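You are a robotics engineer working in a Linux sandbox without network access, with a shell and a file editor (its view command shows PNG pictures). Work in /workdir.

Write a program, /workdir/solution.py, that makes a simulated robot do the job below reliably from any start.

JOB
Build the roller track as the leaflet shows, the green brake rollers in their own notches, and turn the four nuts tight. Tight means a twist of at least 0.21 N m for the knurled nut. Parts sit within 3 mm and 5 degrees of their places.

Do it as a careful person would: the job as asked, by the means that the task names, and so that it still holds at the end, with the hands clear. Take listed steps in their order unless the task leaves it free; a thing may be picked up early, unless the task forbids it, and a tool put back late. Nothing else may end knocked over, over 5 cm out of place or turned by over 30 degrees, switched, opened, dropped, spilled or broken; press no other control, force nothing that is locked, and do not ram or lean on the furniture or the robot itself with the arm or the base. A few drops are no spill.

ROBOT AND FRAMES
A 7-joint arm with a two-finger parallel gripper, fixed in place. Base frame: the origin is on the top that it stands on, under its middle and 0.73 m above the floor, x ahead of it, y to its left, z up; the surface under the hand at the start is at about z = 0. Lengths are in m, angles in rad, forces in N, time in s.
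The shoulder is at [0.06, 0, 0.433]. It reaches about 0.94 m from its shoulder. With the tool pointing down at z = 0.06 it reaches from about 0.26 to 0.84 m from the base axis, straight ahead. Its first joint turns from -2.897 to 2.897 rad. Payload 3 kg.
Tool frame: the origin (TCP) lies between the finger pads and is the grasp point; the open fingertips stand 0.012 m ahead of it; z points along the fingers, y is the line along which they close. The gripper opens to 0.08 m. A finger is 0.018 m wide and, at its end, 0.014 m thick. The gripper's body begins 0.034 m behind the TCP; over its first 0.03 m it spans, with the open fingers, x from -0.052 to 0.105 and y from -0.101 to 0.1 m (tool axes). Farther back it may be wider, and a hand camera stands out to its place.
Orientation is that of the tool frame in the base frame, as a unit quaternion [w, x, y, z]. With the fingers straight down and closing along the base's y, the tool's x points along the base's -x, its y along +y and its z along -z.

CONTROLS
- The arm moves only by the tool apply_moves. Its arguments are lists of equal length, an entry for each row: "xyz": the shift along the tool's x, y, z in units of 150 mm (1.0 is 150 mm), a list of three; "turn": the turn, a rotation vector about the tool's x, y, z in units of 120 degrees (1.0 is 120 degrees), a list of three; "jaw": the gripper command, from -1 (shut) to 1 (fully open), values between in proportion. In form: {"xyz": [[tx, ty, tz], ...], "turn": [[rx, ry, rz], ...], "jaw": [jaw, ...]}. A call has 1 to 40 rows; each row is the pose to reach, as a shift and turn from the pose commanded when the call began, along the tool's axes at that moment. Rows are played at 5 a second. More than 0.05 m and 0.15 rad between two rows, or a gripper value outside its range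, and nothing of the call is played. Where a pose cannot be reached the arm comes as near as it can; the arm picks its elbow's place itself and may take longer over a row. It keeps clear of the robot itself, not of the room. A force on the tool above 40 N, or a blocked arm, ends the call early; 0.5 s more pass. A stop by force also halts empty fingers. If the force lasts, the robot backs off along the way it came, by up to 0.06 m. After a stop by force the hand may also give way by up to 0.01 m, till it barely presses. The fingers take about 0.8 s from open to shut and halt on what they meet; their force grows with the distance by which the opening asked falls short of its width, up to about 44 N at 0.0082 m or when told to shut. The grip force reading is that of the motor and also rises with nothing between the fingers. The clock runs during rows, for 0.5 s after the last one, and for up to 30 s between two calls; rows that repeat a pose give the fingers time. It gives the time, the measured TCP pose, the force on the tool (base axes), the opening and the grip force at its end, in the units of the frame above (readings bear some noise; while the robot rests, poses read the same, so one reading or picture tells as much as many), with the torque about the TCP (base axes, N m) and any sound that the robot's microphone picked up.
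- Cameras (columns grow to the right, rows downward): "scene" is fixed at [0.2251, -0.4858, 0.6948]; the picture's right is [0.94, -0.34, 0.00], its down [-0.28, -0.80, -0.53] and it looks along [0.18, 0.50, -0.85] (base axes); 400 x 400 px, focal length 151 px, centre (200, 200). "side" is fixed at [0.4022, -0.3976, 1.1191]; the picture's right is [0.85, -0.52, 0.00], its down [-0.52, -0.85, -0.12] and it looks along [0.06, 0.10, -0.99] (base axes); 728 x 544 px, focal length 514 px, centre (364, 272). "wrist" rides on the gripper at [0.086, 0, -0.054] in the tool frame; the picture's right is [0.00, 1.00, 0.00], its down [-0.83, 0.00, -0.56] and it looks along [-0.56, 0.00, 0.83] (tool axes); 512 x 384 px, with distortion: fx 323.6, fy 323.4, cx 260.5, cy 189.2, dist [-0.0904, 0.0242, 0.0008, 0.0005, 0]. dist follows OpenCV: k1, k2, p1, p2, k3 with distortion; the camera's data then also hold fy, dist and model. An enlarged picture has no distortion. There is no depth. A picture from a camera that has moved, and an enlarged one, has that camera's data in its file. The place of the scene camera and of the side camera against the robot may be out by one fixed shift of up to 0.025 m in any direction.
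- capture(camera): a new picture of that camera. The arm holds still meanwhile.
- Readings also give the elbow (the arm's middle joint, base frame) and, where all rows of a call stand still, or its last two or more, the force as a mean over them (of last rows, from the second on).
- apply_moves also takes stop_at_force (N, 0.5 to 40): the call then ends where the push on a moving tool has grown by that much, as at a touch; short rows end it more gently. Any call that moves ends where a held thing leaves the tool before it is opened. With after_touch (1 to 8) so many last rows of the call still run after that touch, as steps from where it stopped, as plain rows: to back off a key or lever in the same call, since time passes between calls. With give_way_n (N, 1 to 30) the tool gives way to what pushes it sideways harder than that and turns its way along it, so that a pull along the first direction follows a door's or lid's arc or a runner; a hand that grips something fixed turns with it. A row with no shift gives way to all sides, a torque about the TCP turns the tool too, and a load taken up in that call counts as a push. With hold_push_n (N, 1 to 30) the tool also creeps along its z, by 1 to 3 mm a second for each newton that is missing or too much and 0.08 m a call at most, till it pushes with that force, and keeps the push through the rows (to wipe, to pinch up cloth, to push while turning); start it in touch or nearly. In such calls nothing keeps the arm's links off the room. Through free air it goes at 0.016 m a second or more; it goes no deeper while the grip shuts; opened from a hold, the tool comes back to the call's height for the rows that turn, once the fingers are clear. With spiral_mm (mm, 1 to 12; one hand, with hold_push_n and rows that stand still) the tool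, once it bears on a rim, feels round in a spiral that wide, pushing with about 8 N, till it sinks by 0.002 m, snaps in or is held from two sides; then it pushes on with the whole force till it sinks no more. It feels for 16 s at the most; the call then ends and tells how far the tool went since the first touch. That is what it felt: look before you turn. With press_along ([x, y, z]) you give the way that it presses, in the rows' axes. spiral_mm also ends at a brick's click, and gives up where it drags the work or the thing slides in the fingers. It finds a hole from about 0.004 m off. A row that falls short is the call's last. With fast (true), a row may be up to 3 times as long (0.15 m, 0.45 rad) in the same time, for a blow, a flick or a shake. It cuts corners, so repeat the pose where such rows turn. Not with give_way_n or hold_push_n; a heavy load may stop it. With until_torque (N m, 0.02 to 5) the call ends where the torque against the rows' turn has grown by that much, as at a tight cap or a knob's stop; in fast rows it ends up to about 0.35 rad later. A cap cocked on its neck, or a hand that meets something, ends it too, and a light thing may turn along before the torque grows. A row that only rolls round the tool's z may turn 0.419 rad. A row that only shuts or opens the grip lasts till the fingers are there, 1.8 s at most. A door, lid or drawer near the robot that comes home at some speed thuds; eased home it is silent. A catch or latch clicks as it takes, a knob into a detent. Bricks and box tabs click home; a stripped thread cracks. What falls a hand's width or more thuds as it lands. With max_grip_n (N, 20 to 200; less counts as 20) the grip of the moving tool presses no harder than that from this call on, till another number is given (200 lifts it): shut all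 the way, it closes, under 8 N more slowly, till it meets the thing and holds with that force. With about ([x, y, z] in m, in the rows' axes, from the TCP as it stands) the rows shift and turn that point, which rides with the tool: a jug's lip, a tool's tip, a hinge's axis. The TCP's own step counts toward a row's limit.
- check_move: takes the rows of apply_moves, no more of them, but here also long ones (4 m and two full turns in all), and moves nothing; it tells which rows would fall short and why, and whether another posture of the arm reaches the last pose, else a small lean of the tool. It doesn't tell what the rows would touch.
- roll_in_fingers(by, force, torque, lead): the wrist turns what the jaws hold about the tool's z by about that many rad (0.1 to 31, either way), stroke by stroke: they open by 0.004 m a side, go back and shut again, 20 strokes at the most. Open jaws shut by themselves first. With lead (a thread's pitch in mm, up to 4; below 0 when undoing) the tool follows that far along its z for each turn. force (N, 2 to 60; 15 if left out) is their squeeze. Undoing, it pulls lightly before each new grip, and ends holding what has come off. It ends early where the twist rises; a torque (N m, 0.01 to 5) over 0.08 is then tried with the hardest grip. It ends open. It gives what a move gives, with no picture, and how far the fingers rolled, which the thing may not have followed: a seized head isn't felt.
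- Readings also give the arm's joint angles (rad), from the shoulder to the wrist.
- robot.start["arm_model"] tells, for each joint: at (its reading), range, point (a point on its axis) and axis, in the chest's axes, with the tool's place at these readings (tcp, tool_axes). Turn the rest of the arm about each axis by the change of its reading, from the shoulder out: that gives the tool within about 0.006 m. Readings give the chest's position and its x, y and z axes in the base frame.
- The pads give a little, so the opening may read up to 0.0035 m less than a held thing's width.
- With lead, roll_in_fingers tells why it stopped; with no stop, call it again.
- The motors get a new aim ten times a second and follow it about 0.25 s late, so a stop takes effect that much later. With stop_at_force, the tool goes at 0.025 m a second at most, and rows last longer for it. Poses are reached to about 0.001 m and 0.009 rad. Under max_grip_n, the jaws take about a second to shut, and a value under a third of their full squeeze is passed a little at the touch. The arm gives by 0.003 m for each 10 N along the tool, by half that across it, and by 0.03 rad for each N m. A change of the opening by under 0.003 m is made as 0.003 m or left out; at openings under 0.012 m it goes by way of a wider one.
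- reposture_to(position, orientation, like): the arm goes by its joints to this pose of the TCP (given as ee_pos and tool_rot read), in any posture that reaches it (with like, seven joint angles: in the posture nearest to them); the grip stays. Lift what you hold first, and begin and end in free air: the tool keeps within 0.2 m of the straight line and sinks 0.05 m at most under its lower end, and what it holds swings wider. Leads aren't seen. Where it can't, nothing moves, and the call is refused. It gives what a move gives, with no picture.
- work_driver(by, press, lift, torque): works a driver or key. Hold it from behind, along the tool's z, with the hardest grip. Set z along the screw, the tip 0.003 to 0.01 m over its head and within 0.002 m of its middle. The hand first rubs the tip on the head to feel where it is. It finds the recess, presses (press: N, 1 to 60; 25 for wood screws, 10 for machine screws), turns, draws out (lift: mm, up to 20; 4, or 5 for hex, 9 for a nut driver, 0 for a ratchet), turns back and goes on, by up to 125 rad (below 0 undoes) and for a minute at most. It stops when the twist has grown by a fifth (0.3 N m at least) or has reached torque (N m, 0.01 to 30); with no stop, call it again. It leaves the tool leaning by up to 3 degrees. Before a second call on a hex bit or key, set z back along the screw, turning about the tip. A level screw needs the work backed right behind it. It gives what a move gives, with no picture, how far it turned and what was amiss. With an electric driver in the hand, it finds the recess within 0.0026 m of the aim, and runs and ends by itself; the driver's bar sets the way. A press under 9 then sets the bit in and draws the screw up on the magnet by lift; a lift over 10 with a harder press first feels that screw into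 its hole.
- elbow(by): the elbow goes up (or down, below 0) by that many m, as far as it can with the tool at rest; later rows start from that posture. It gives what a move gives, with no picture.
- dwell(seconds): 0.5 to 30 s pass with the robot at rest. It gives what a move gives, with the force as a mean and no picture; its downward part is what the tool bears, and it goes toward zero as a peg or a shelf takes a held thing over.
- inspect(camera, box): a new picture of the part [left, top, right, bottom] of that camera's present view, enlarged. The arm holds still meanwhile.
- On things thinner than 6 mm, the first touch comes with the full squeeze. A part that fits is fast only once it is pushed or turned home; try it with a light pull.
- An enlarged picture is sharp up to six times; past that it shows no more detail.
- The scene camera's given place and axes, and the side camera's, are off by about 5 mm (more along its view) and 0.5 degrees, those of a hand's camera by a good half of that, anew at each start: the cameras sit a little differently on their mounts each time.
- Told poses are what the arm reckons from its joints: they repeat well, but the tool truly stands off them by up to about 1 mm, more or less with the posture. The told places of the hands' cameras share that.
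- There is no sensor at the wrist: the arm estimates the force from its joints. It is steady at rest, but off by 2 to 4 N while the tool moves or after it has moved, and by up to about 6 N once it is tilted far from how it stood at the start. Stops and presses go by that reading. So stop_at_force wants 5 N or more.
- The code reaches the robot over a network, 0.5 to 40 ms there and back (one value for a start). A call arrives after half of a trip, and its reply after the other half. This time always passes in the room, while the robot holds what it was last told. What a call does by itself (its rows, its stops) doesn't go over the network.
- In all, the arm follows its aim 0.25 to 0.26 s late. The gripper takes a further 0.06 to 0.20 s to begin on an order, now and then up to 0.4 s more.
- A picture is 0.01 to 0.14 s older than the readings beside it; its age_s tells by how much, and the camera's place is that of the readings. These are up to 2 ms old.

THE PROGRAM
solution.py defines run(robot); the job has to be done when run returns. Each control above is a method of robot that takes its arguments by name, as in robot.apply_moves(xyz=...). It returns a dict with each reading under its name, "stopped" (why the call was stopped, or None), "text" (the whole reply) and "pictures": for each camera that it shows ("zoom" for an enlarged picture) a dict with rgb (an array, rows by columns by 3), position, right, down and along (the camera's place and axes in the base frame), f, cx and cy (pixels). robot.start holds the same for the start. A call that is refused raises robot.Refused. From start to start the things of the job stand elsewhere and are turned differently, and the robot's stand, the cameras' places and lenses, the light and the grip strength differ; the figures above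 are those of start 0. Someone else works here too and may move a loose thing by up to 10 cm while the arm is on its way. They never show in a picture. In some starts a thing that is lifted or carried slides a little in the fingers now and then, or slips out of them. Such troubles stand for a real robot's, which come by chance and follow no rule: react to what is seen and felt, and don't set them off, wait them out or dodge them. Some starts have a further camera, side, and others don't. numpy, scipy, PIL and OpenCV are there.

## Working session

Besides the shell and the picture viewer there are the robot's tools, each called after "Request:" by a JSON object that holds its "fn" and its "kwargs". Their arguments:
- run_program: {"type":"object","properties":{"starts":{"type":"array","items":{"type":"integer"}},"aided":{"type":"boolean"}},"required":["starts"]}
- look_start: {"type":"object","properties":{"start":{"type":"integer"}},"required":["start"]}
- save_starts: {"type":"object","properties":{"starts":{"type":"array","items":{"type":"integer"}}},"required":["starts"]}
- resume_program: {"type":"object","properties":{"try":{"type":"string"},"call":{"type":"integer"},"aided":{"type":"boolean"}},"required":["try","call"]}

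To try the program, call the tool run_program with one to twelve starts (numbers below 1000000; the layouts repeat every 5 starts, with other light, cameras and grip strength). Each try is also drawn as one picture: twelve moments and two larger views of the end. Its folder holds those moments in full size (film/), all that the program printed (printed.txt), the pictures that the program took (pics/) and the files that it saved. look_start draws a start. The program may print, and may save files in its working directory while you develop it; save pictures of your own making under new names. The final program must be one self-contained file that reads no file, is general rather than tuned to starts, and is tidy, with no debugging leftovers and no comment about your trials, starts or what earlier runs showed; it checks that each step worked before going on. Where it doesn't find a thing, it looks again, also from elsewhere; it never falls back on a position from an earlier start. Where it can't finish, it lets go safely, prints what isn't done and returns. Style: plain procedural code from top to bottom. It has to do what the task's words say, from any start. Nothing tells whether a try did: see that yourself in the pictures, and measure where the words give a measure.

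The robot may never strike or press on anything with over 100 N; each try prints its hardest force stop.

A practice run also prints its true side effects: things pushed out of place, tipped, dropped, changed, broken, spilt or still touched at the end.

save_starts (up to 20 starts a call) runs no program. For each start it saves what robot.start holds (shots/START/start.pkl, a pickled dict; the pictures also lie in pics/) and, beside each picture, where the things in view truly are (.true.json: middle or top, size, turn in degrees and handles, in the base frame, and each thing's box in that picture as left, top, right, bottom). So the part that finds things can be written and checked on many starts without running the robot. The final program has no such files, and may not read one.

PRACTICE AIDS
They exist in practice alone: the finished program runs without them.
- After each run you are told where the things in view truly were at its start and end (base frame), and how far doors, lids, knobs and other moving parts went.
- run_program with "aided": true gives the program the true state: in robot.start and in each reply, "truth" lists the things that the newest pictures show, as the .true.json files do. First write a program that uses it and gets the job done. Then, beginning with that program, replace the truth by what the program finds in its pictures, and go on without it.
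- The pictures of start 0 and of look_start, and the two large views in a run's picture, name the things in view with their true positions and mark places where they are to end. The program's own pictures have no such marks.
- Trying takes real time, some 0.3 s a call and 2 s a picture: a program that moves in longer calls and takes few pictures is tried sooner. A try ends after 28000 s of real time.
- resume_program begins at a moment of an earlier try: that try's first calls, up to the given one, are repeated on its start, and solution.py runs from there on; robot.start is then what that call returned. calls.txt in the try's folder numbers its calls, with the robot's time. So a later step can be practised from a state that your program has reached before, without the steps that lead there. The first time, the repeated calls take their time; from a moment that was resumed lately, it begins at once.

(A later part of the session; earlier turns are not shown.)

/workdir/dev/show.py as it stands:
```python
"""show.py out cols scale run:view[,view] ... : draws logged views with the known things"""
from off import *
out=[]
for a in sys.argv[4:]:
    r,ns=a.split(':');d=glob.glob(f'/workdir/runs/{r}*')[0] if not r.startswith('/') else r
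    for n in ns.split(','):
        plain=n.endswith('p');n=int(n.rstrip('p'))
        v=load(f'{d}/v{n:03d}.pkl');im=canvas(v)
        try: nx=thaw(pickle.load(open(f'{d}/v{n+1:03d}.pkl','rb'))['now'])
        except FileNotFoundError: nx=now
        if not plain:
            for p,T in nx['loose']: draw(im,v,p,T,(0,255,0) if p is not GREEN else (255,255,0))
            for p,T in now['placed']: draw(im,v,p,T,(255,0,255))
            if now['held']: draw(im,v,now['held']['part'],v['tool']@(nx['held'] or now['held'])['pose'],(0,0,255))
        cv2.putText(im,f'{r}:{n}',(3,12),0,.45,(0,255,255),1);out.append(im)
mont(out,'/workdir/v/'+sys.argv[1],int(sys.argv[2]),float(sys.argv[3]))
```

Request:
{"fn": "run_program", "kwargs": {"starts": [29,30,31,32,33,34,35,36], "aided": true}}

```text
start 29: the program ran to its end; ended at 901 s after 575 calls; force stops 2, the hardest at 40 N; side effects: none; picture: runs/033_start29/film.png
truly, at the start (base frame, m): steel roller middle [0.213, -0.208, 0.026], turned 0.0 degrees; steel roller middle [0.783, -0.208, 0.026], turned 0.0 degrees; steel roller middle [0.121, -0.208, 0.026], turned 0.0 degrees; green brake roller middle [0.829, -0.208, 0.026], turned 0.0 degrees; steel roller middle [0.737, -0.208, 0.026], turned 0.0 degrees; steel roller middle [0.075, -0.208, 0.026], turned 0.0 degrees; green brake roller middle [0.875, -0.208, 0.026], turned 0.0 degrees; steel roller middle [0.167, -0.208, 0.026], turned 0.0 degrees; end stop middle [-0.045, -0.25, 0.038], turned 0.0 degrees; guide rail middle [0.321, -0.403, 0.009], turned 2.0 degrees; guide rail middle [0.726, -0.335, 0.009], turned 4.0 degrees; knurled nut middle [0.011, -0.324, 0.009], turned -121.0 degrees; knurled nut middle [0.101, -0.341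, 0.009], turned -99.0 degrees; knurled nut middle [0.024, -0.266, 0.009], turned -79.0 degrees; knurled nut middle [0.008, -0.17, 0.009], turned -89.0 degrees; track leaflet middle [0.53, 0.041, 0.133], turned -9.0 degrees
truly, at the end (base frame, m): steel roller middle [0.482, -0.204, 0.036], turned 0.0 degrees; steel roller middle [0.314, -0.205, 0.036], turned 0.0 degrees; steel roller middle [0.525, -0.205, 0.036], turned 0.0 degrees; green brake roller middle [0.44, -0.206, 0.037], turned 0.0 degrees; steel roller middle [0.356, -0.205, 0.036], turned 0.0 degrees; steel roller middle [0.608, -0.205, 0.036], turned 0.0 degrees; green brake roller middle [0.566, -0.207, 0.037], turned 0.0 degrees; steel roller middle [0.398, -0.205, 0.036], turned 0.0 degrees; end stop middle [0.639, -0.207, 0.048], turned 0.0 degrees; guide rail middle [0.321, -0.403, 0.009], turned 2.0 degrees; guide rail middle [0.561, -0.284, 0.056], turned 75.0 degrees; knurled nut middle [0.011, -0.324, 0.009], turned -121.0 degrees; knurled nut middle [0.101, -0.341, 0.009], turned -99.0 degrees; knurled nut middle [0.024, -0.266, 0.009], turned -79.0 degrees; knurled nut middle [0.008, -0.17, 0.009], turned -89.0 degrees; red lead middle [1.016, -0.316, 0.003]
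271 DROP rail [0.6918, -0.3068, 0.1127]
271 insert [0.0, 81.0, 54.0, 0.0, 0.0, 0.0]) -> False
291 feel_in rail, 0.0693) -> None
301 feel_in rail, 0.06953) -> None
311 feel_in rail, 0.06946) -> None
312 insert [0.0, 81.0, 54.0, 0.0, 0.0, 0.0]) -> False
318 set_down  -> [727.6, -320.2, 9.0, 3.2, 0.0,
337 feel_in rail, 0.06978) -> None
346 feel_in rail, 0.06941) -> None
354 feel_in rail, 0.06939) -> None
355 insert [0.0, 81.0, 54.0, 0.0, 0.0, 0.0]) -> False
362 set_down  -> [727.8, -320.9, 9.0, 2.9, 0.0,
380 feel_in rail, 0.0694) -> None
390 feel_in rail, 0.06937) -> None
401 feel_in rail, 0.07049) -> None
402 insert [0.0, 81.0, 54.0, 0.0, 0.0, 0.0]) -> False
410 set_down  -> [729.5, -320.7, 9.0, 2.8, 0.0,
430 feel_in rail, 0.0684) -> None
438 feel_in rail, 0.06798) -> None
446 feel_in rail, 0.06694) -> None
447 insert [0.0, 81.0, 54.0, 0.0, 0.0, 0.0]) -> False
452 DROP rail [0.6208, -0.2765, 0.1115]
455 set_down  -> [659.6, -274.8, 9.0, 2.1, 0.0,
461 search rail, [659.6, -274.8, 9.0, 2.1, 0.0, 0.0]) -> [570.9, -292.7, 9.1, 73.1, 0.0
469 search rail, [570.9, -292.7, 9.1, 73.1, 0.0, 0.0] -> [523.1, -303.3, 9.0, 82.1, 0.0
477 search rail, [523.1, -303.3, 9.0, 82.1, 0.0, -0.0 -> [522.9, -302.3, 9.0, 82.0, 0.0
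485 search rail, [522.9, -302.3, 9.0, 82.0, 0.0, -0.0 -> [558.4, -307.8, 58.6, 73.5, -1
495 search rail, [605.3, -77.7, 40.2, 76.1, -5.0, -0. -> [523.1, -298.3, 9.0, 82.2, 0.0
503 search rail, [523.1, -298.3, 9.0, 82.2, 0.0, -0.0 -> [524.0, -295.9, 9.0, 82.0, 0.0
511 search rail, [524.0, -295.9, 9.0, 82.0, 0.0, -0.0 -> [523.1, -302.0, 9.0, 82.0, 0.0
511 install rail, [0.0, 81.0, 54.0, 0.0, 0.0, 0.0]) -> False
519 search rail, [523.1, -302.0, 9.0, 82.0, 0.0, -0.0 -> [523.2, -302.7, 9.0, 82.0, 0.0
527 search rail, [523.2, -302.7, 9.0, 82.0, 0.0, -0.0 -> [558.3, -306.2, 57.9, 78.3, -4
535 search rail, [558.3, -306.2, 57.9, 78.3, -4.9, 0. -> [558.1, -306.6, 57.6, 75.8, -8
543 search rail, [558.1, -306.6, 57.6, 75.8, -8.4, 0. -> [523.3, -303.0, 9.0, 81.9, 0.0
551 search rail, [523.3, -303.0, 9.0, 81.9, 0.0, -0.0 -> [522.8, -302.3, 9.0, 82.1, 0.0
559 search rail, [522.8, -302.3, 9.0, 82.1, 0.0, -0.0 -> [523.1, -302.5, 9.0, 82.1, 0.0
567 search rail, [523.1, -302.5, 9.0, 82.1, 0.0, -0.0 -> [523.5, -296.8, 9.0, 82.1, 0.0
575 search rail, [523.5, -296.8, 9.0, 82.1, 0.0, -0.0 -> [522.8, -302.9, 9.0, 82.0, 0.0
RuntimeError: too many failures
clock 901.0 calls 575 views 143 real 1459 j5 (2.234, 246)

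start 30: the program ran to its end; ended at 1332 s after 705 calls; force stops 0; side effects: none; picture: runs/033_start30/film.png
truly, at the start (base frame, m): steel roller middle [0.213, -0.208, 0.026], turned 0.0 degrees; steel roller middle [0.783, -0.208, 0.026], turned 0.0 degrees; steel roller middle [0.121, -0.208, 0.026], turned 0.0 degrees; green brake roller middle [0.829, -0.208, 0.026], turned 0.0 degrees; steel roller middle [0.737, -0.208, 0.026], turned 0.0 degrees; steel roller middle [0.075, -0.208, 0.026], turned 0.0 degrees; green brake roller middle [0.875, -0.208, 0.026], turned 0.0 degrees; steel roller middle [0.167, -0.208, 0.026], turned 0.0 degrees; end stop middle [-0.045, -0.25, 0.038], turned 0.0 degrees; guide rail middle [0.331, -0.405, 0.009], turned 6.0 degrees; guide rail middle [0.637, -0.343, 0.009], turned -1.0 degrees; knurled nut middle [-0.02, -0.379, 0.009], turned -91.0 degrees; knurled nut middle [0.08, -0.354, 0.009], turned -57.0 degrees; knurled nut middle [0.024, -0.289, 0.009], turned -117.0 degrees; knurled nut middle [0.006, -0.226, 0.009], turned -89.0 degrees; track leaflet middle [0.439, 0.022, 0.133], turned -1.0 degrees
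truly, at the end (base frame, m): steel roller middle [0.483, -0.205, 0.036], turned 0.0 degrees; steel roller middle [0.314, -0.207, 0.036], turned 0.0 degrees; steel roller middle [0.524, -0.206, 0.037], turned 0.0 degrees; green brake roller middle [0.44, -0.207, 0.037], turned 180.0 degrees; steel roller middle [0.356, -0.207, 0.036], turned 0.0 degrees; steel roller middle [0.609, -0.206, 0.036], turned 0.0 degrees; green brake roller middle [0.566, -0.207, 0.036], turned 0.0 degrees; steel roller middle [0.398, -0.204, 0.036], turned 0.0 degrees; end stop middle [0.639, -0.206, 0.048], turned 0.0 degrees; guide rail middle [0.475, -0.286, 0.054], turned 0.0 degrees; guide rail middle [0.475, -0.124, 0.054], turned 0.0 degrees; knurled nut middle [0.289, -0.286, 0.071], turned -88.0 degrees; knurled nut middle [0.289, -0.124, 0.071], turned -58.0 degrees; knurled nut middle [0.661, -0.286, 0.071], turned -93.0 degrees; knurled nut middle [0.661, -0.124, 0.071], turned -47.0 degrees; track leaflet middle [0.439, 0.022, 0.133], turned -1.0 degrees
244 search end stop, [475.2, -205.4, 0.0, -0.1, 0.0,  -> [-49.1, -249.7, 37.9, 93.7, -0
The track is built and its nuts are tight.
clock 1331.8 calls 705 views 77 real 1880 j5 (1.211, 365)

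start 31: the program ran to its end; ended at 1318 s after 729 calls; force stops 0; side effects: none; picture: runs/033_start31/film.png
truly, at the start (base frame, m): steel roller middle [0.213, -0.208, 0.026], turned 0.0 degrees; steel roller middle [0.783, -0.208, 0.026], turned 0.0 degrees; steel roller middle [0.121, -0.208, 0.026], turned 0.0 degrees; green brake roller middle [0.829, -0.208, 0.026], turned 0.0 degrees; steel roller middle [0.737, -0.208, 0.026], turned 0.0 degrees; steel roller middle [0.075, -0.208, 0.026], turned 0.0 degrees; green brake roller middle [0.875, -0.208, 0.026], turned 0.0 degrees; steel roller middle [0.167, -0.208, 0.026], turned 0.0 degrees; end stop middle [-0.045, -0.25, 0.038], turned 0.0 degrees; guide rail middle [0.377, -0.415, 0.009], turned 1.0 degrees; guide rail middle [0.644, -0.357, 0.009], turned 5.0 degrees; knurled nut middle [0.155, -0.348, 0.009], turned -115.0 degrees; knurled nut middle [0.067, -0.37, 0.009], turned -63.0 degrees; knurled nut middle [0.021, -0.286, 0.009], turned -83.0 degrees; knurled nut middle [-0.002, -0.151, 0.009], turned -66.0 degrees; track leaflet middle [0.419, 0.027, 0.133], turned -5.0 degrees
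truly, at the end (base frame, m): steel roller middle [0.483, -0.206, 0.036], turned 0.0 degrees; steel roller middle [0.314, -0.205, 0.036], turned 0.0 degrees; steel roller middle [0.524, -0.205, 0.036], turned 0.0 degrees; green brake roller middle [0.44, -0.205, 0.036], turned 0.0 degrees; steel roller middle [0.356, -0.205, 0.036], turned 0.0 degrees; steel roller middle [0.609, -0.205, 0.036], turned 0.0 degrees; green brake roller middle [0.566, -0.206, 0.036], turned 0.0 degrees; steel roller middle [0.398, -0.205, 0.036], turned 0.0 degrees; end stop middle [0.639, -0.206, 0.048], turned 0.0 degrees; guide rail middle [0.476, -0.286, 0.054], turned 0.0 degrees; guide rail middle [0.475, -0.124, 0.054], turned 0.0 degrees; knurled nut middle [0.289, -0.124, 0.071], turned -115.0 degrees; knurled nut middle [0.289, -0.286, 0.071], turned -63.0 degrees; knurled nut middle [0.661, -0.286, 0.071], turned -93.0 degrees; knurled nut middle [0.661, -0.124, 0.071], turned -154.0 degrees; track leaflet middle [0.419, 0.027, 0.133], turned -5.0 degrees
251 search end stop, [474.9, -204.8, 0.0, 0.0, 0.0, 0 -> [-49.9, -250.0, 37.9, 93.8, -0
460 pick nut, [20.9, -285.7, 8.7, 84.2, 0.0, 0.0],  -> False
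464 search nut, [20.9, -285.7, 8.7, 84.2, 0.0, 0.0]) -> [-19.5, -371.4, 8.7, 67.1, 0.0
605 set_down  -> [381.0, -415.4, 8.7, 1.4, 0.0,
The track is built and its nuts are tight.
clock 1318.2 calls 729 views 82 real 1742 j5 (2.094, 128)

start 32: the program ran to its end; ended at 484 s after 298 calls; force stops 3, the hardest at 40 N; side effects: track roller5 is still touched; picture: runs/033_start32/film.png
truly, at the start (base frame, m): steel roller middle [0.213, -0.208, 0.026], turned 0.0 degrees; steel roller middle [0.783, -0.208, 0.026], turned 0.0 degrees; steel roller middle [0.121, -0.208, 0.026], turned 0.0 degrees; green brake roller middle [0.829, -0.208, 0.026], turned 0.0 degrees; steel roller middle [0.737, -0.208, 0.026], turned 0.0 degrees; steel roller middle [0.075, -0.208, 0.026], turned 0.0 degrees; green brake roller middle [0.875, -0.208, 0.026], turned 0.0 degrees; steel roller middle [0.167, -0.208, 0.026], turned 0.0 degrees; end stop middle [-0.045, -0.25, 0.038], turned 0.0 degrees; guide rail middle [0.256, -0.392, 0.009], turned 13.0 degrees; guide rail middle [0.726, -0.342, 0.009], turned -2.0 degrees; knurled nut middle [0.018, -0.32, 0.009], turned -85.0 degrees; knurled nut middle [0.015, -0.374, 0.009], turned -110.0 degrees; knurled nut middle [0.015, -0.255, 0.009], turned -73.0 degrees; knurled nut middle [0.011, -0.156, 0.009], turned -111.0 degrees
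truly, at the end (base frame, m): steel roller middle [0.488, -0.216, 0.035], turned 13.0 degrees; steel roller middle [0.356, -0.205, 0.036], turned 0.0 degrees; steel roller middle [0.121, -0.208, 0.026], turned 0.0 degrees; green brake roller middle [0.441, -0.204, 0.037], turned 0.0 degrees; steel roller middle [0.315, -0.205, 0.036], turned 0.0 degrees; steel roller middle [0.488, -0.203, 0.059], turned -12.0 degrees; green brake roller middle [0.875, -0.208, 0.026], turned 0.0 degrees; steel roller middle [0.398, -0.205, 0.037], turned 0.0 degrees; end stop middle [-0.045, -0.25, 0.038], turned 0.0 degrees; guide rail middle [0.256, -0.392, 0.009], turned 13.0 degrees; guide rail middle [0.726, -0.342, 0.009], turned -2.0 degrees; knurled nut middle [0.018, -0.32, 0.009], turned -85.0 degrees; knurled nut middle [0.015, -0.374, 0.009], turned -110.0 degrees; knurled nut middle [0.015, -0.255, 0.009], turned -73.0 degrees; knurled nut middle [0.011, -0.156, 0.009], turned -111.0 degrees; track leaflet middle [0.572, 0.057, 0.133], turned -5.0 degrees
39 DROP steel roller [0.7448, -0.208, 0.1122]
39 insert [-159.4, 0.0, 36.0, 90.0, 0.0, 0.0]) -> False
131 DROP steel roller [0.2139, -0.2109, 0.0779]
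131 insert [8.1, 0.0, 36.0, 90.0, 0.0, 0.0]) -> False
144 DROP steel roller [0.2801, -0.2085, 0.1117]
144 insert [8.1, 0.0, 36.0, 90.0, 0.0, 0.0]) -> False
164 feel_in steel roller, 0.0397) -> None
178 sits_right steel roller, [8.1, 0.0, 36.0, 90.0, 0.0,  -> False
198 search steel roller, [643.8, -193.8, 30.3, 89.7,  -> [73.2, -200.8, 24.5, 89.3, 0.6
218 feel_in steel roller, 0.0408) -> None
225 feel_in steel roller, 0.0408) -> None
226 insert [8.1, 0.0, 36.0, 90.0, 0.0, 0.0]) -> False
235 set_down  -> [74.1, -208.7, 26.0, 89.6, 0.0
254 feel_in steel roller, 0.03906) -> None
260 feel_in steel roller, 0.03906) -> None
261 insert [8.1, 0.0, 36.0, 90.0, 0.0, 0.0]) -> False
267 set_down  -> [74.6, -209.1, 26.0, 89.9, 0.0
297 feel_in steel roller, 0.04064) -> None
RuntimeError: too many failures
clock 484.2 calls 298 views 64 real 915 j5 (1.862, 56)

start 33: the program ran to its end; ended at 1337 s after 725 calls; force stops 0; side effects: none; picture: runs/033_start33/film.png
truly, at the start (base frame, m): steel roller middle [0.213, -0.208, 0.026], turned 0.0 degrees; steel roller middle [0.783, -0.208, 0.026], turned 0.0 degrees; steel roller middle [0.121, -0.208, 0.026], turned 0.0 degrees; green brake roller middle [0.829, -0.208, 0.026], turned 0.0 degrees; steel roller middle [0.737, -0.208, 0.026], turned 0.0 degrees; steel roller middle [0.075, -0.208, 0.026], turned 0.0 degrees; green brake roller middle [0.875, -0.208, 0.026], turned 0.0 degrees; steel roller middle [0.167, -0.208, 0.026], turned 0.0 degrees; end stop middle [-0.045, -0.25, 0.038], turned 0.0 degrees; guide rail middle [0.254, -0.381, 0.009], turned 9.0 degrees; guide rail middle [0.689, -0.389, 0.009], turned 13.0 degrees; knurled nut middle [0.02, -0.406, 0.009], turned -85.0 degrees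; knurled nut middle [-0.005, -0.29, 0.009], turned -92.0 degrees; knurled nut middle [0.023, -0.207, 0.009], turned -111.0 degrees; knurled nut middle [0.009, -0.142, 0.009], turned -52.0 degrees; track leaflet middle [0.399, 0.074, 0.133], turned 8.0 degrees
truly, at the end (base frame, m): steel roller middle [0.482, -0.204, 0.037], turned 0.0 degrees; steel roller middle [0.315, -0.205, 0.036], turned 0.0 degrees; steel roller middle [0.398, -0.204, 0.036], turned 0.0 degrees; green brake roller middle [0.44, -0.204, 0.036], turned 0.0 degrees; steel roller middle [0.356, -0.204, 0.036], turned 0.0 degrees; steel roller middle [0.609, -0.204, 0.036], turned 0.0 degrees; green brake roller middle [0.567, -0.206, 0.036], turned 0.0 degrees; steel roller middle [0.524, -0.205, 0.037], turned 0.0 degrees; end stop middle [0.639, -0.205, 0.048], turned 0.0 degrees; guide rail middle [0.475, -0.286, 0.054], turned 0.0 degrees; guide rail middle [0.475, -0.124, 0.054], turned 0.0 degrees; knurled nut middle [0.289, -0.286, 0.071], turned -89.0 degrees; knurled nut middle [0.289, -0.124, 0.071], turned -47.0 degrees; knurled nut middle [0.661, -0.286, 0.071], turned -124.0 degrees; knurled nut middle [0.661, -0.124, 0.071], turned 34.0 degrees; track leaflet middle [0.399, 0.074, 0.133], turned 8.0 degrees
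259 search end stop, [475.0, -205.5, 0.0, -0.1, 0.0,  -> [-49.1, -283.3, 38.0, 90.3, -0
599 set_down  -> [191.2, -391.6, 8.7, 8.7, 0.0,
616 feel_in nut, 0.0852) -> None
The track is built and its nuts are tight.
clock 1337.4 calls 725 views 84 real 1823 j5 (1.173, 383)

start 34: the program ran to its end; ended at 326 s after 305 calls; force stops 0; side effects: none; picture: runs/033_start34/film.png
truly, at the start (base frame, m): steel roller middle [0.213, -0.208, 0.026], turned 0.0 degrees; steel roller middle [0.783, -0.208, 0.026], turned 0.0 degrees; steel roller middle [0.121, -0.208, 0.026], turned 0.0 degrees; green brake roller middle [0.829, -0.208, 0.026], turned 0.0 degrees; steel roller middle [0.737, -0.208, 0.026], turned 0.0 degrees; steel roller middle [0.075, -0.208, 0.026], turned 0.0 degrees; green brake roller middle [0.875, -0.208, 0.026], turned 0.0 degrees; steel roller middle [0.167, -0.208, 0.026], turned 0.0 degrees; end stop middle [-0.045, -0.25, 0.038], turned 0.0 degrees; guide rail middle [0.321, -0.403, 0.009], turned 2.0 degrees; guide rail middle [0.726, -0.335, 0.009], turned 4.0 degrees; knurled nut middle [0.011, -0.324, 0.009], turned -121.0 degrees; knurled nut middle [0.101, -0.341, 0.009], turned -99.0 degrees; knurled nut middle [0.024, -0.266, 0.009], turned -79.0 degrees; knurled nut middle [0.008, -0.17, 0.009], turned -89.0 degrees; track leaflet middle [0.53, 0.041, 0.133], turned -9.0 degrees
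truly, at the end (base frame, m): steel roller middle [0.482, -0.205, 0.036], turned 0.0 degrees; steel roller middle [0.315, -0.205, 0.036], turned 0.0 degrees; steel roller middle [0.524, -0.205, 0.036], turned 0.0 degrees; green brake roller middle [0.441, -0.205, 0.036], turned 0.0 degrees; steel roller middle [0.356, -0.206, 0.036], turned 0.0 degrees; steel roller middle [0.074, -0.207, 0.026], turned 0.0 degrees; green brake roller middle [0.567, -0.205, 0.036], turned -180.0 degrees; steel roller middle [0.398, -0.205, 0.036], turned 0.0 degrees; end stop middle [0.639, -0.206, 0.048], turned 0.0 degrees; guide rail middle [0.321, -0.403, 0.009], turned 2.0 degrees; guide rail middle [0.726, -0.335, 0.009], turned 4.0 degrees; knurled nut middle [0.011, -0.324, 0.009], turned -121.0 degrees; knurled nut middle [0.101, -0.341, 0.009], turned -99.0 degrees; knurled nut middle [0.024, -0.266, 0.009], turned -79.0 degrees; knurled nut middle [0.008, -0.17, 0.009], turned -89.0 degrees; track leaflet middle [0.53, 0.041, 0.133], turned -9.0 degrees
193 DROP green roller [0.8648, -0.2091, 0.0606]
194 insert [91.8, 0.0, 36.0, 90.0, 0.0, 0.0]) -> False
203 search green roller, [566.6, -205.0, 26.0, 90.0,  -> [876.0, -206.4, 26.2, 90.4, -0
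283 search steel roller, [475.6, -205.1, 0.0, 0.1, 0. -> None
283 install steel roller, [133.7, 0.0, 36.0, 90.0, 0.0 -> False
Not done: steel roller, rail, rail, nut, nut, nut, nut
clock 325.6 calls 305 views 60 real 753 j5 (0.689, 270)

start 35: the program ran to its end; ended at 1769 s after 769 calls; force stops 0; side effects: none; picture: runs/033_start35/film.png
truly, at the start (base frame, m): steel roller middle [0.213, -0.208, 0.026], turned 0.0 degrees; steel roller middle [0.783, -0.208, 0.026], turned 0.0 degrees; steel roller middle [0.121, -0.208, 0.026], turned 0.0 degrees; green brake roller middle [0.829, -0.208, 0.026], turned 0.0 degrees; steel roller middle [0.737, -0.208, 0.026], turned 0.0 degrees; steel roller middle [0.075, -0.208, 0.026], turned 0.0 degrees; green brake roller middle [0.875, -0.208, 0.026], turned 0.0 degrees; steel roller middle [0.167, -0.208, 0.026], turned 0.0 degrees; end stop middle [-0.045, -0.25, 0.038], turned 0.0 degrees; guide rail middle [0.331, -0.405, 0.009], turned 6.0 degrees; guide rail middle [0.638, -0.342, 0.009], turned -1.0 degrees; knurled nut middle [-0.02, -0.379, 0.009], turned -91.0 degrees; knurled nut middle [0.08, -0.353, 0.009], turned -57.0 degrees; knurled nut middle [0.024, -0.289, 0.009], turned -117.0 degrees; knurled nut middle [0.006, -0.226, 0.009], turned -89.0 degrees; track leaflet middle [0.439, 0.022, 0.133], turned -1.0 degrees
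truly, at the end (base frame, m): steel roller middle [0.483, -0.204, 0.036], turned 0.0 degrees; steel roller middle [0.314, -0.205, 0.036], turned 0.0 degrees; steel roller middle [0.524, -0.205, 0.036], turned 0.0 degrees; green brake roller middle [0.441, -0.206, 0.036], turned 0.0 degrees; steel roller middle [0.356, -0.206, 0.036], turned 0.0 degrees; steel roller middle [0.609, -0.205, 0.036], turned 0.0 degrees; green brake roller middle [0.567, -0.207, 0.036], turned 0.0 degrees; steel roller middle [0.398, -0.204, 0.037], turned 0.0 degrees; end stop middle [0.639, -0.206, 0.048], turned 0.0 degrees; guide rail middle [0.474, -0.286, 0.054], turned 0.0 degrees; guide rail middle [0.475, -0.124, 0.054], turned 0.0 degrees; knurled nut middle [0.289, -0.286, 0.071], turned -90.0 degrees; knurled nut middle [0.289, -0.124, 0.071], turned -62.0 degrees; knurled nut middle [0.661, -0.286, 0.071], turned -101.0 degrees; knurled nut middle [0.661, -0.124, 0.071], turned -55.0 degrees; track leaflet middle [0.439, 0.022, 0.133], turned -1.0 degrees
235 search end stop, [475.2, -205.0, 0.0, -0.0, 0.0,  -> [-47.6, -293.3, 38.0, 92.4, -0
The track is built and its nuts are tight.
clock 1769.2 calls 769 views 81 real 2354 j5 (1.211, 360)

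start 36: the program ran to its end; ended at 1453 s after 738 calls; force stops 1, the hardest at 40 N; side effects: none; picture: runs/033_start36/film.png
truly, at the start (base frame, m): steel roller middle [0.213, -0.208, 0.026], turned 0.0 degrees; steel roller middle [0.783, -0.208, 0.026], turned 0.0 degrees; steel roller middle [0.121, -0.208, 0.026], turned 0.0 degrees; green brake roller middle [0.829, -0.208, 0.026], turned 0.0 degrees; steel roller middle [0.737, -0.208, 0.026], turned 0.0 degrees; steel roller middle [0.075, -0.208, 0.026], turned 0.0 degrees; green brake roller middle [0.875, -0.208, 0.026], turned 0.0 degrees; steel roller middle [0.167, -0.208, 0.026], turned 0.0 degrees; end stop middle [-0.045, -0.25, 0.038], turned 0.0 degrees; guide rail middle [0.377, -0.415, 0.009], turned 1.0 degrees; guide rail middle [0.644, -0.357, 0.009], turned 5.0 degrees; knurled nut middle [0.155, -0.348, 0.009], turned -115.0 degrees; knurled nut middle [0.067, -0.37, 0.009], turned -63.0 degrees; knurled nut middle [0.021, -0.286, 0.009], turned -83.0 degrees; knurled nut middle [-0.002, -0.151, 0.009], turned -66.0 degrees
truly, at the end (base frame, m): steel roller middle [0.399, -0.205, 0.036], turned 0.0 degrees; steel roller middle [0.315, -0.204, 0.036], turned 0.0 degrees; steel roller middle [0.525, -0.204, 0.036], turned 0.0 degrees; green brake roller middle [0.441, -0.204, 0.036], turned 0.0 degrees; steel roller middle [0.356, -0.205, 0.036], turned 0.0 degrees; steel roller middle [0.609, -0.205, 0.036], turned 0.0 degrees; green brake roller middle [0.566, -0.204, 0.036], turned 0.0 degrees; steel roller middle [0.483, -0.206, 0.036], turned 0.0 degrees; end stop middle [0.639, -0.206, 0.048], turned 0.0 degrees; guide rail middle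 [0.475, -0.285, 0.054], turned 0.0 degrees; guide rail middle [0.475, -0.123, 0.054], turned 0.0 degrees; knurled nut middle [0.289, -0.124, 0.071], turned -125.0 degrees; knurled nut middle [0.289, -0.286, 0.071], turned -75.0 degrees; knurled nut middle [0.661, -0.286, 0.071], turned -78.0 degrees; knurled nut middle [0.661, -0.124, 0.071], turned -173.0 degrees; track leaflet middle [0.419, 0.027, 0.133], turned -5.0 degrees
64 feel_in steel roller, 0.0395) -> None
147 search steel roller, [336.4, -34.9, 25.4, 74.2, - -> [120.4, -208.6, 25.9, 90.0, -0
264 search end stop, [1050.5, -337.9, 38.0, -178.1, - -> [-48.3, -290.2, 38.0, 92.7, 0.
599 set_down  -> [383.2, -414.6, 8.7, 1.3, 0.0,
604 pick nut, [385.9, -420.1, 28.7, -21.7, 7.6, -17 -> False
609 pick nut, [384.6, -417.7, 23.2, -21.7, 6.8, -17 -> False
The track is built and its nuts are tight.
clock 1452.5 calls 738 views 96 real 1874 j5 (2.145, 115)
```

```bash
cd /workdir; ./lg 033_start29 266 293 165 | grep -v "stock\|<- \|frame,"; cd dev; python3 show.py a.png 3 0.8 033_start29:51 033_start29:52 033_start29:53 033_start29:54 033_start29:55 033_start29:56
```

```text
[ 266 292.4] . apply 1 [725.9,-335.9,47.1,4.1,-0.2,-0.1] w 0.027 F [0.4,1.1,-0.9]
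[ 267 293.2] . apply 1 [726.3,-334.9,48.5,4.1,-0.2,-0.1] w 0.027 F [-0.3,1.1,-0.8]
[ 268 295.3] . apply 8 s9 [727.0,-335.8,17.6,4.1,-0.2,-0.1] w 0.027 F [0.0,1.6,0.2] q [-0.6,1.3,0.3,1.0,-0.4,0.8,-0.4] 
[ 269 296.2] . apply 1 [726.9,-335.9,17.0,4.1,-0.2,-0.1] w 0.0197 F [1.0,1.1,-0.4]
[ 270 297.2] . apply 2 [726.5,-335.4,48.8,4.1,0.0,0.0] w 0.0197 F [0.2,-0.3,-3.1]
[ 270 297.2] insert (,[0.0,81.0,54.0,0.0,0.0,0.0])
[ 271 298.4] . apply 13 [691.8,-306.8,112.7,3.6,0.2,-0.2] w 0.0 F [1.4,1.2,1.1] q [-0.7,1.0,0.3,1.5,-0.4,0.8,-0.3] stopped in row 4: the held thing left the tool; th
[ 272 299.9] . apply 1 [691.9,-306.6,112.7,3.6,0.3,-0.1] w 0.0792 F [1.0,0.7,-0.9]
[ 272 299.9] locate (,rail,[691.8,-306.8,9.0,3.6,0.0,0.0])
[ 273 302.1] . apply 8 [535.7,-366.7,194.6,3.6,-0.1,-0.3] w 0.0792 F [0.7,1.7,0.1] q [-1.0,0.5,0.4,2.0,-0.3,0.6,-0.5] 
[ 274 302.1] view 51 wrist
[ 275 303.9] . apply 4 [570.4,-378.4,194.4,3.0,-0.1,0.3] w 0.0792 F [0.1,1.4,-0.4]
[ 276 303.9] view 52 wrist
[ 276 303.9] pick (,rail,[727.9,-319.8,9.0,3.2,-0.0,0.0],view52)
[ 277 303.9] handiest [692.0,-321.8,20.5,3.2,-0.0,0.0] 0.032
[ 278 306.7] . apply 8 [692.6,-322.4,55.9,3.6,0.1,-0.1] w 0.0792 F [0.5,0.5,0.1] q [-0.7,1.1,0.3,1.4,-0.4,0.7,-0.3] 
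[ 279 306.7] view 53 wrist
[ 279 306.7] fit ((view53),rail,[727.9,-319.8,9.0,3.2,0.0,0.0]) -> ([728.0,-320.8,9.0,2.9,0.0,0.0],0.9122)
[ 280 308.2] . apply 1 [692.0,-322.6,55.4,3.4,0.1,-0.1] w 0.0316 F [0.1,0.9,-1.1]
[ 281 308.9] . apply 1 [691.9,-322.4,51.1,2.9,0.1,-0.1] w 0.0316 F [-0.1,0.4,-0.6]
[ 282 311.1] . apply 8 s9 [692.1,-322.4,20.3,2.9,0.1,-0.1] w 0.0316 F [0.1,1.0,-0.2] q [-0.7,1.2,0.3,1.3,-0.4,0.7,-0.3] 
[ 283 312.2] . apply 1 [692.0,-322.3,20.2,2.9,0.1,0.0] w 0.0176 F [0.2,1.1,-0.2]
[ 284 313.3] . apply 2 [691.9,-321.8,51.9,2.9,0.2,-0.1] w 0.0176 F [1.4,-0.3,-2.4]
[ 284 313.3] insert (,[0.0,81.0,54.0,0.0,0.0,0.0])
[ 285 316.4] . apply 13 [438.9,-124.9,112.4,-0.0,-0.1,0.2] w 0.0176 F [1.1,-0.6,-0.9] q [-0.6,0.4,0.2,2.6,-0.6,0.1,0.1] 
[ 286 316.4] truth held guide rail minus belief [-4.9,-0.1,0.7] yaw 0.0 tilt 90
[ 286 316.4] view 54 wrist
[ 286 316.4] held [475.0,-124.6,97.3,0.0,-0.3,0.2] in [36.0,0.2,-15.2,0.0,-0.2,-0.0]
[ 287 317.4] . apply 1 [438.4,-124.8,103.5,-0.0,0.2,-0.2] w 0.0176 F [0.6,0.9,-2.3]
[ 288 320.4] . apply 40 s9 [438.2,-125.0,95.4,-0.0,0.0,-0.2] w 0.0176 F [0.7,0.2,1.9] q [-0.6,0.5,0.1,2.6,-0.6,0.1,0.2] stopped in row 12: TOUCH
[ 288 320.4] feel_in (,rail,0.0693)
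[ 289 337.4] . apply 2 {'spiral_mm': 3,'hold_push_n': 12,'press_along': [-3.216238866881971e-16,0.003999984000064,0.9999920000319998]} [438.4,-122.6,95.4,0.0,-0.1,-0
[ 290 337.4] truth held guide rail minus belief [-4.5,-0.6,4.7] yaw 0.0 tilt 90
[ 290 337.4] view 55 wrist
[ 290 337.4] held [474.5,-122.3,79.0,-0.1,1.0,-0.3] in [36.0,0.4,-16.5,-0.1,1.1,-0.0]
[ 291 342.8] . apply 24 {'hold_push_n': 12,'press_along': [-3.216238866881971e-16,0.003999984000064,0.9999920000319998]} [438.9,-122.7,95.3,-0.3,-0.1,-0.2] w 0.0176 
[ 292 343.9] . apply 3 s20 [438.2,-123.1,99.7,-0.1,0.1,-0.2] w 0.0176 F [-0.2,0.6,-3.0]
[ 293 345.1] . apply 3 [439.3,-125.1,113.5,-0.0,-1.0,0.2] w 0.0176 F [0.0,-0.1,-2.7]
```

View /workdir/v/a.png

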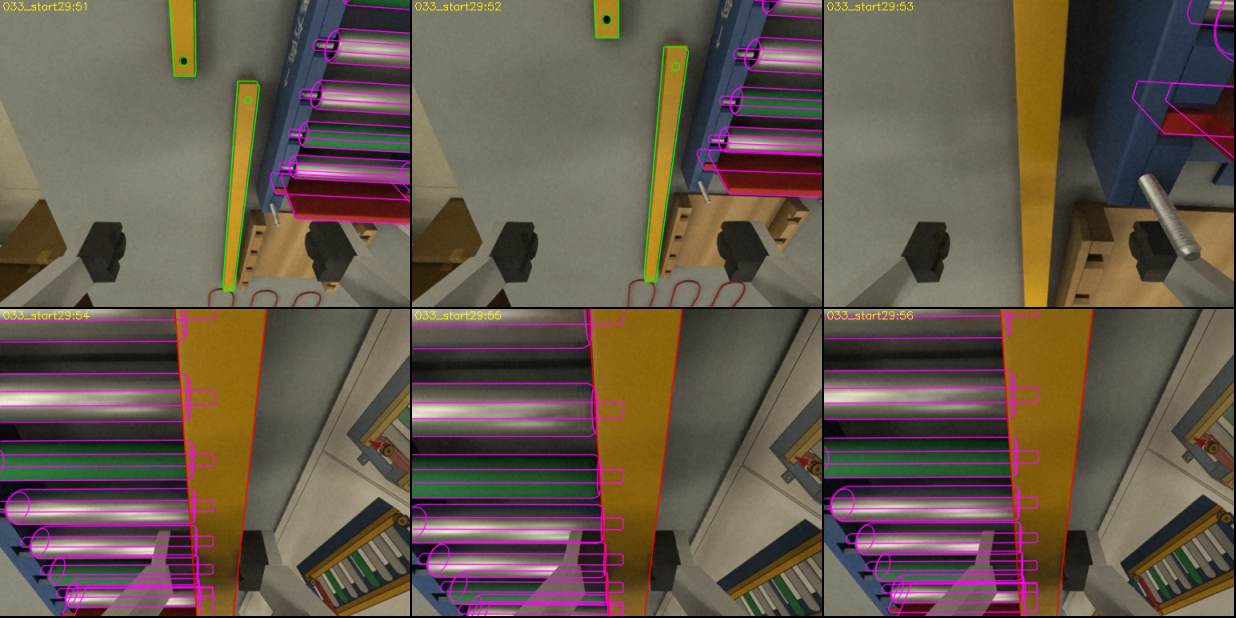

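```bash
cd /workdir; ./lg 033_start32 144 200 200 | grep -v "\. apply\|frame,\|<- aim\|<- feel" | cut -c1-230 | head -48
```

```text
[ 144 186.4] <- insert False
[ 145 187.7] locate (,steel roller,[280.1,-208.5,26.0,91.8,0.0,0.0])
[ 147 189.0] view 36 wrist
[ 147 189.0] stock (view36,(steel roller),True) steel [120,-209,26,90]; steel [209,-213,26,86]
[ 149 192.9] view 37 wrist
[ 149 192.9] stock (view37,(steel roller),True) steel [120,-209,26,90]; steel [211,-212,26,90]
[ 149 192.9] <- locate ([210.6,-211.5,25.7,90.1,1.2,0.0],view37)
[ 149 192.9] pick (,steel roller,[210.6,-211.5,25.7,90.1,1.2,0.0],view37)
[ 150 192.9] handiest [210.6,-211.4,29.7,90.1,-5.7,0.0] 0.038
[ 152 196.7] view 38 wrist
[ 152 196.7] fit ((view38),steel roller,[210.6,-211.5,26.0,90.1,0.0,0.0]) -> ([212.6,-211.0,26.0,91.6,0.0,0.0],0.6167)
[ 159 204.5] <- pick True
[ 159 204.5] insert (,[8.1,0.0,36.0,90.0,0.0,0.0])
[ 161 207.3] truth held steel roller minus belief [0.6,-7.9,3.5] yaw 18.0 tilt 61
[ 161 207.3] view 39 wrist
[ 161 207.3] held [482.4,-206.1,108.5,89.9,0.2,-0.1] in [-0.3,0.0,-3.7,0.0,7.2,0.0]
[ 163 211.8] feel_in (,steel roller,0.0397)
[ 167 222.0] truth held steel roller minus belief [0.4,-7.5,4.9] yaw 31.0 tilt 66
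[ 167 222.0] view 40 wrist
[ 167 222.0] held [481.0,-204.2,95.6,89.4,-11.7,0.2] in [-0.5,1.6,-16.2,-0.5,-4.8,0.0]
[ 172 231.1] <- insert True
[ 175 235.3] sits_right (,steel roller,[8.1,0.0,36.0,90.0,0.0,0.0])
[ 176 235.3] view 41 wrist
[ 176 235.3] fit ((view41),steel roller,[482.4,-205.5,36.0,90.0,0.0,0.0]) -> ([482.2,-204.7,36.2,90.5,1.6,0.0],0.3777)
[ 178 236.9] view 42 wrist
[ 178 236.9] fit ((view42),steel roller,[482.4,-205.5,36.0,90.0,0.0,0.0]) -> ([481.0,-204.3,36.2,89.0,0.7,-0.0],0.1323)
[ 178 236.9] <- sits_right False
[ 178 236.9] locate (,steel roller,[482.4,-205.5,36.0,90.0,0.0,0.0])
[ 180 238.1] view 43 wrist
[ 180 238.1] stock (view43,(steel roller),True) steel [120,-209,26,90]; steel [557,-89,26,-4]; steel [463,-60,11,176]
[ 182 243.8] view 44 wrist
[ 182 243.8] stock (view44,(steel roller),True) steel [120,-209,26,90]; steel [463,-60,11,176]; steel [484,-213,40,89]
[ 184 250.4] view 45 wrist
[ 184 250.4] stock (view45,(steel roller),True) steel [120,-209,26,90]; steel [463,-60,11,176]; steel [589,-67,8,176]; steel [468,-81,26,176]
[ 186 256.3] view 46 wrist
[ 186 256.3] stock (view46,(steel roller),True) steel [120,-209,26,90]; steel [463,-60,11,176]; steel [589,-67,8,176]; steel [644,-194,30,90]
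[ 188 261.9] view 47 wrist
[ 188 261.9] stock (view47,(steel roller),True) steel [120,-209,26,90]; steel [463,-60,11,176]; steel [589,-67,8,176]
[ 188 261.9] search (,steel roller,[643.8,-193.8,30.3,89.7,0.5,-0.0])
[ 190 266.1] view 48 wrist
[ 190 266.1] stock (view48,(steel roller),True) steel [120,-209,26,90]; steel [463,-60,11,176]; steel [589,-67,8,176]
[ 192 272.4] view 49 wrist
[ 192 272.4] stock (view49,(steel roller),True) steel [120,-209,26,90]; steel [463,-60,11,176]; steel [589,-67,8,176]
[ 194 278.5] view 50 wrist
[ 194 278.5] stock (view50,(steel roller),True) steel [120,-209,26,90]; steel [463,-60,11,176]; steel [589,-67,8,176]
[ 196 284.7] view 51 wrist
[ 196 284.7] stock (view51,(steel roller),True) steel [120,-209,26,90]; steel [463,-60,11,176]; steel [589,-67,8,176]
[ 198 290.6] view 52 wrist
```

```bash
cd /workdir; ./lg 033_start32 131 144 200 | grep -v "frame,\|<- aim\|<- feel" | cut -c1-150 | grep -v "apply 1 "; cd dev; python3 show.py a.png 3 0.8 033_start32:37 033_start32:38 033_start32:39 033_start32:40 033_start32:42 033_start32:43 033_start32:44 033_start32:45 033_start32:46
```

```text
[ 131 171.3] . apply 11 [213.9,-210.9,77.9,90.3,-6.8,0.1] w 0.0 F [-0.6,0.9,-0.4] q [-1.1,0.5,-0.2,2.9,-1.0,-0.1,-1.8] stopped in row 1: the held thin
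[ 131 171.3] <- insert False
[ 132 172.8] locate (,steel roller,[213.9,-210.9,26.0,90.3,0.0,0.0])
[ 133 174.3] . apply 5 [253.7,-249.8,152.2,90.3,0.1,0.1] w 0.0797 F [-1.2,0.4,-1.0] q [-1.6,0.2,0.5,2.9,-0.7,0.1,-2.0] 
[ 134 174.3] view 34 wrist
[ 134 174.3] stock (view34,(steel roller),True) steel [120,-209,26,90]; steel [215,-208,26,92]
[ 134 174.3] <- locate ([214.9,-208.1,26.0,91.8,0.6,0.0],view34)
[ 134 174.3] pick (,steel roller,[214.9,-208.1,26.0,91.8,0.6,0.0],view34)
[ 135 174.3] handiest [214.9,-208.1,30.0,91.8,-6.3,0.0] 0.038
[ 136 177.9] . apply 6 [215.1,-212.3,64.7,91.8,-6.6,-0.2] w 0.0797 F [-0.2,-0.3,-0.5] q [-0.9,0.6,-0.3,2.8,-1.1,-0.2,-1.7] 
[ 137 177.9] view 35 wrist
[ 137 177.9] fit ((view35),steel roller,[214.9,-208.1,26.0,91.8,0.0,0.0]) -> ([216.3,-207.2,26.0,92.0,0.0,0.0],0.5966)
[ 141 183.2] . apply 8 s9 [216.1,-207.9,30.1,92.3,-7.0,-0.1] w 0.0382 F [-2.0,-0.2,-0.9] q [-0.8,0.7,-0.4,2.8,-1.0,-0.3,-1.8] 
[ 143 185.2] . apply 2 [215.6,-209.2,61.8,91.9,-7.1,-0.0] w 0.0251 F [-1.4,0.3,-2.6]
[ 143 185.2] <- pick True
[ 143 185.2] insert (,[8.1,0.0,36.0,90.0,0.0,0.0])
[ 144 186.4] . apply 11 [280.1,-208.5,111.7,91.8,-7.0,0.2] w 0.0 F [-1.6,0.6,-0.3] q [-1.4,0.4,0.4,2.8,-0.8,0.1,-1.8] stopped in row 4: the held thing
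[ 144 186.4] <- insert False
```

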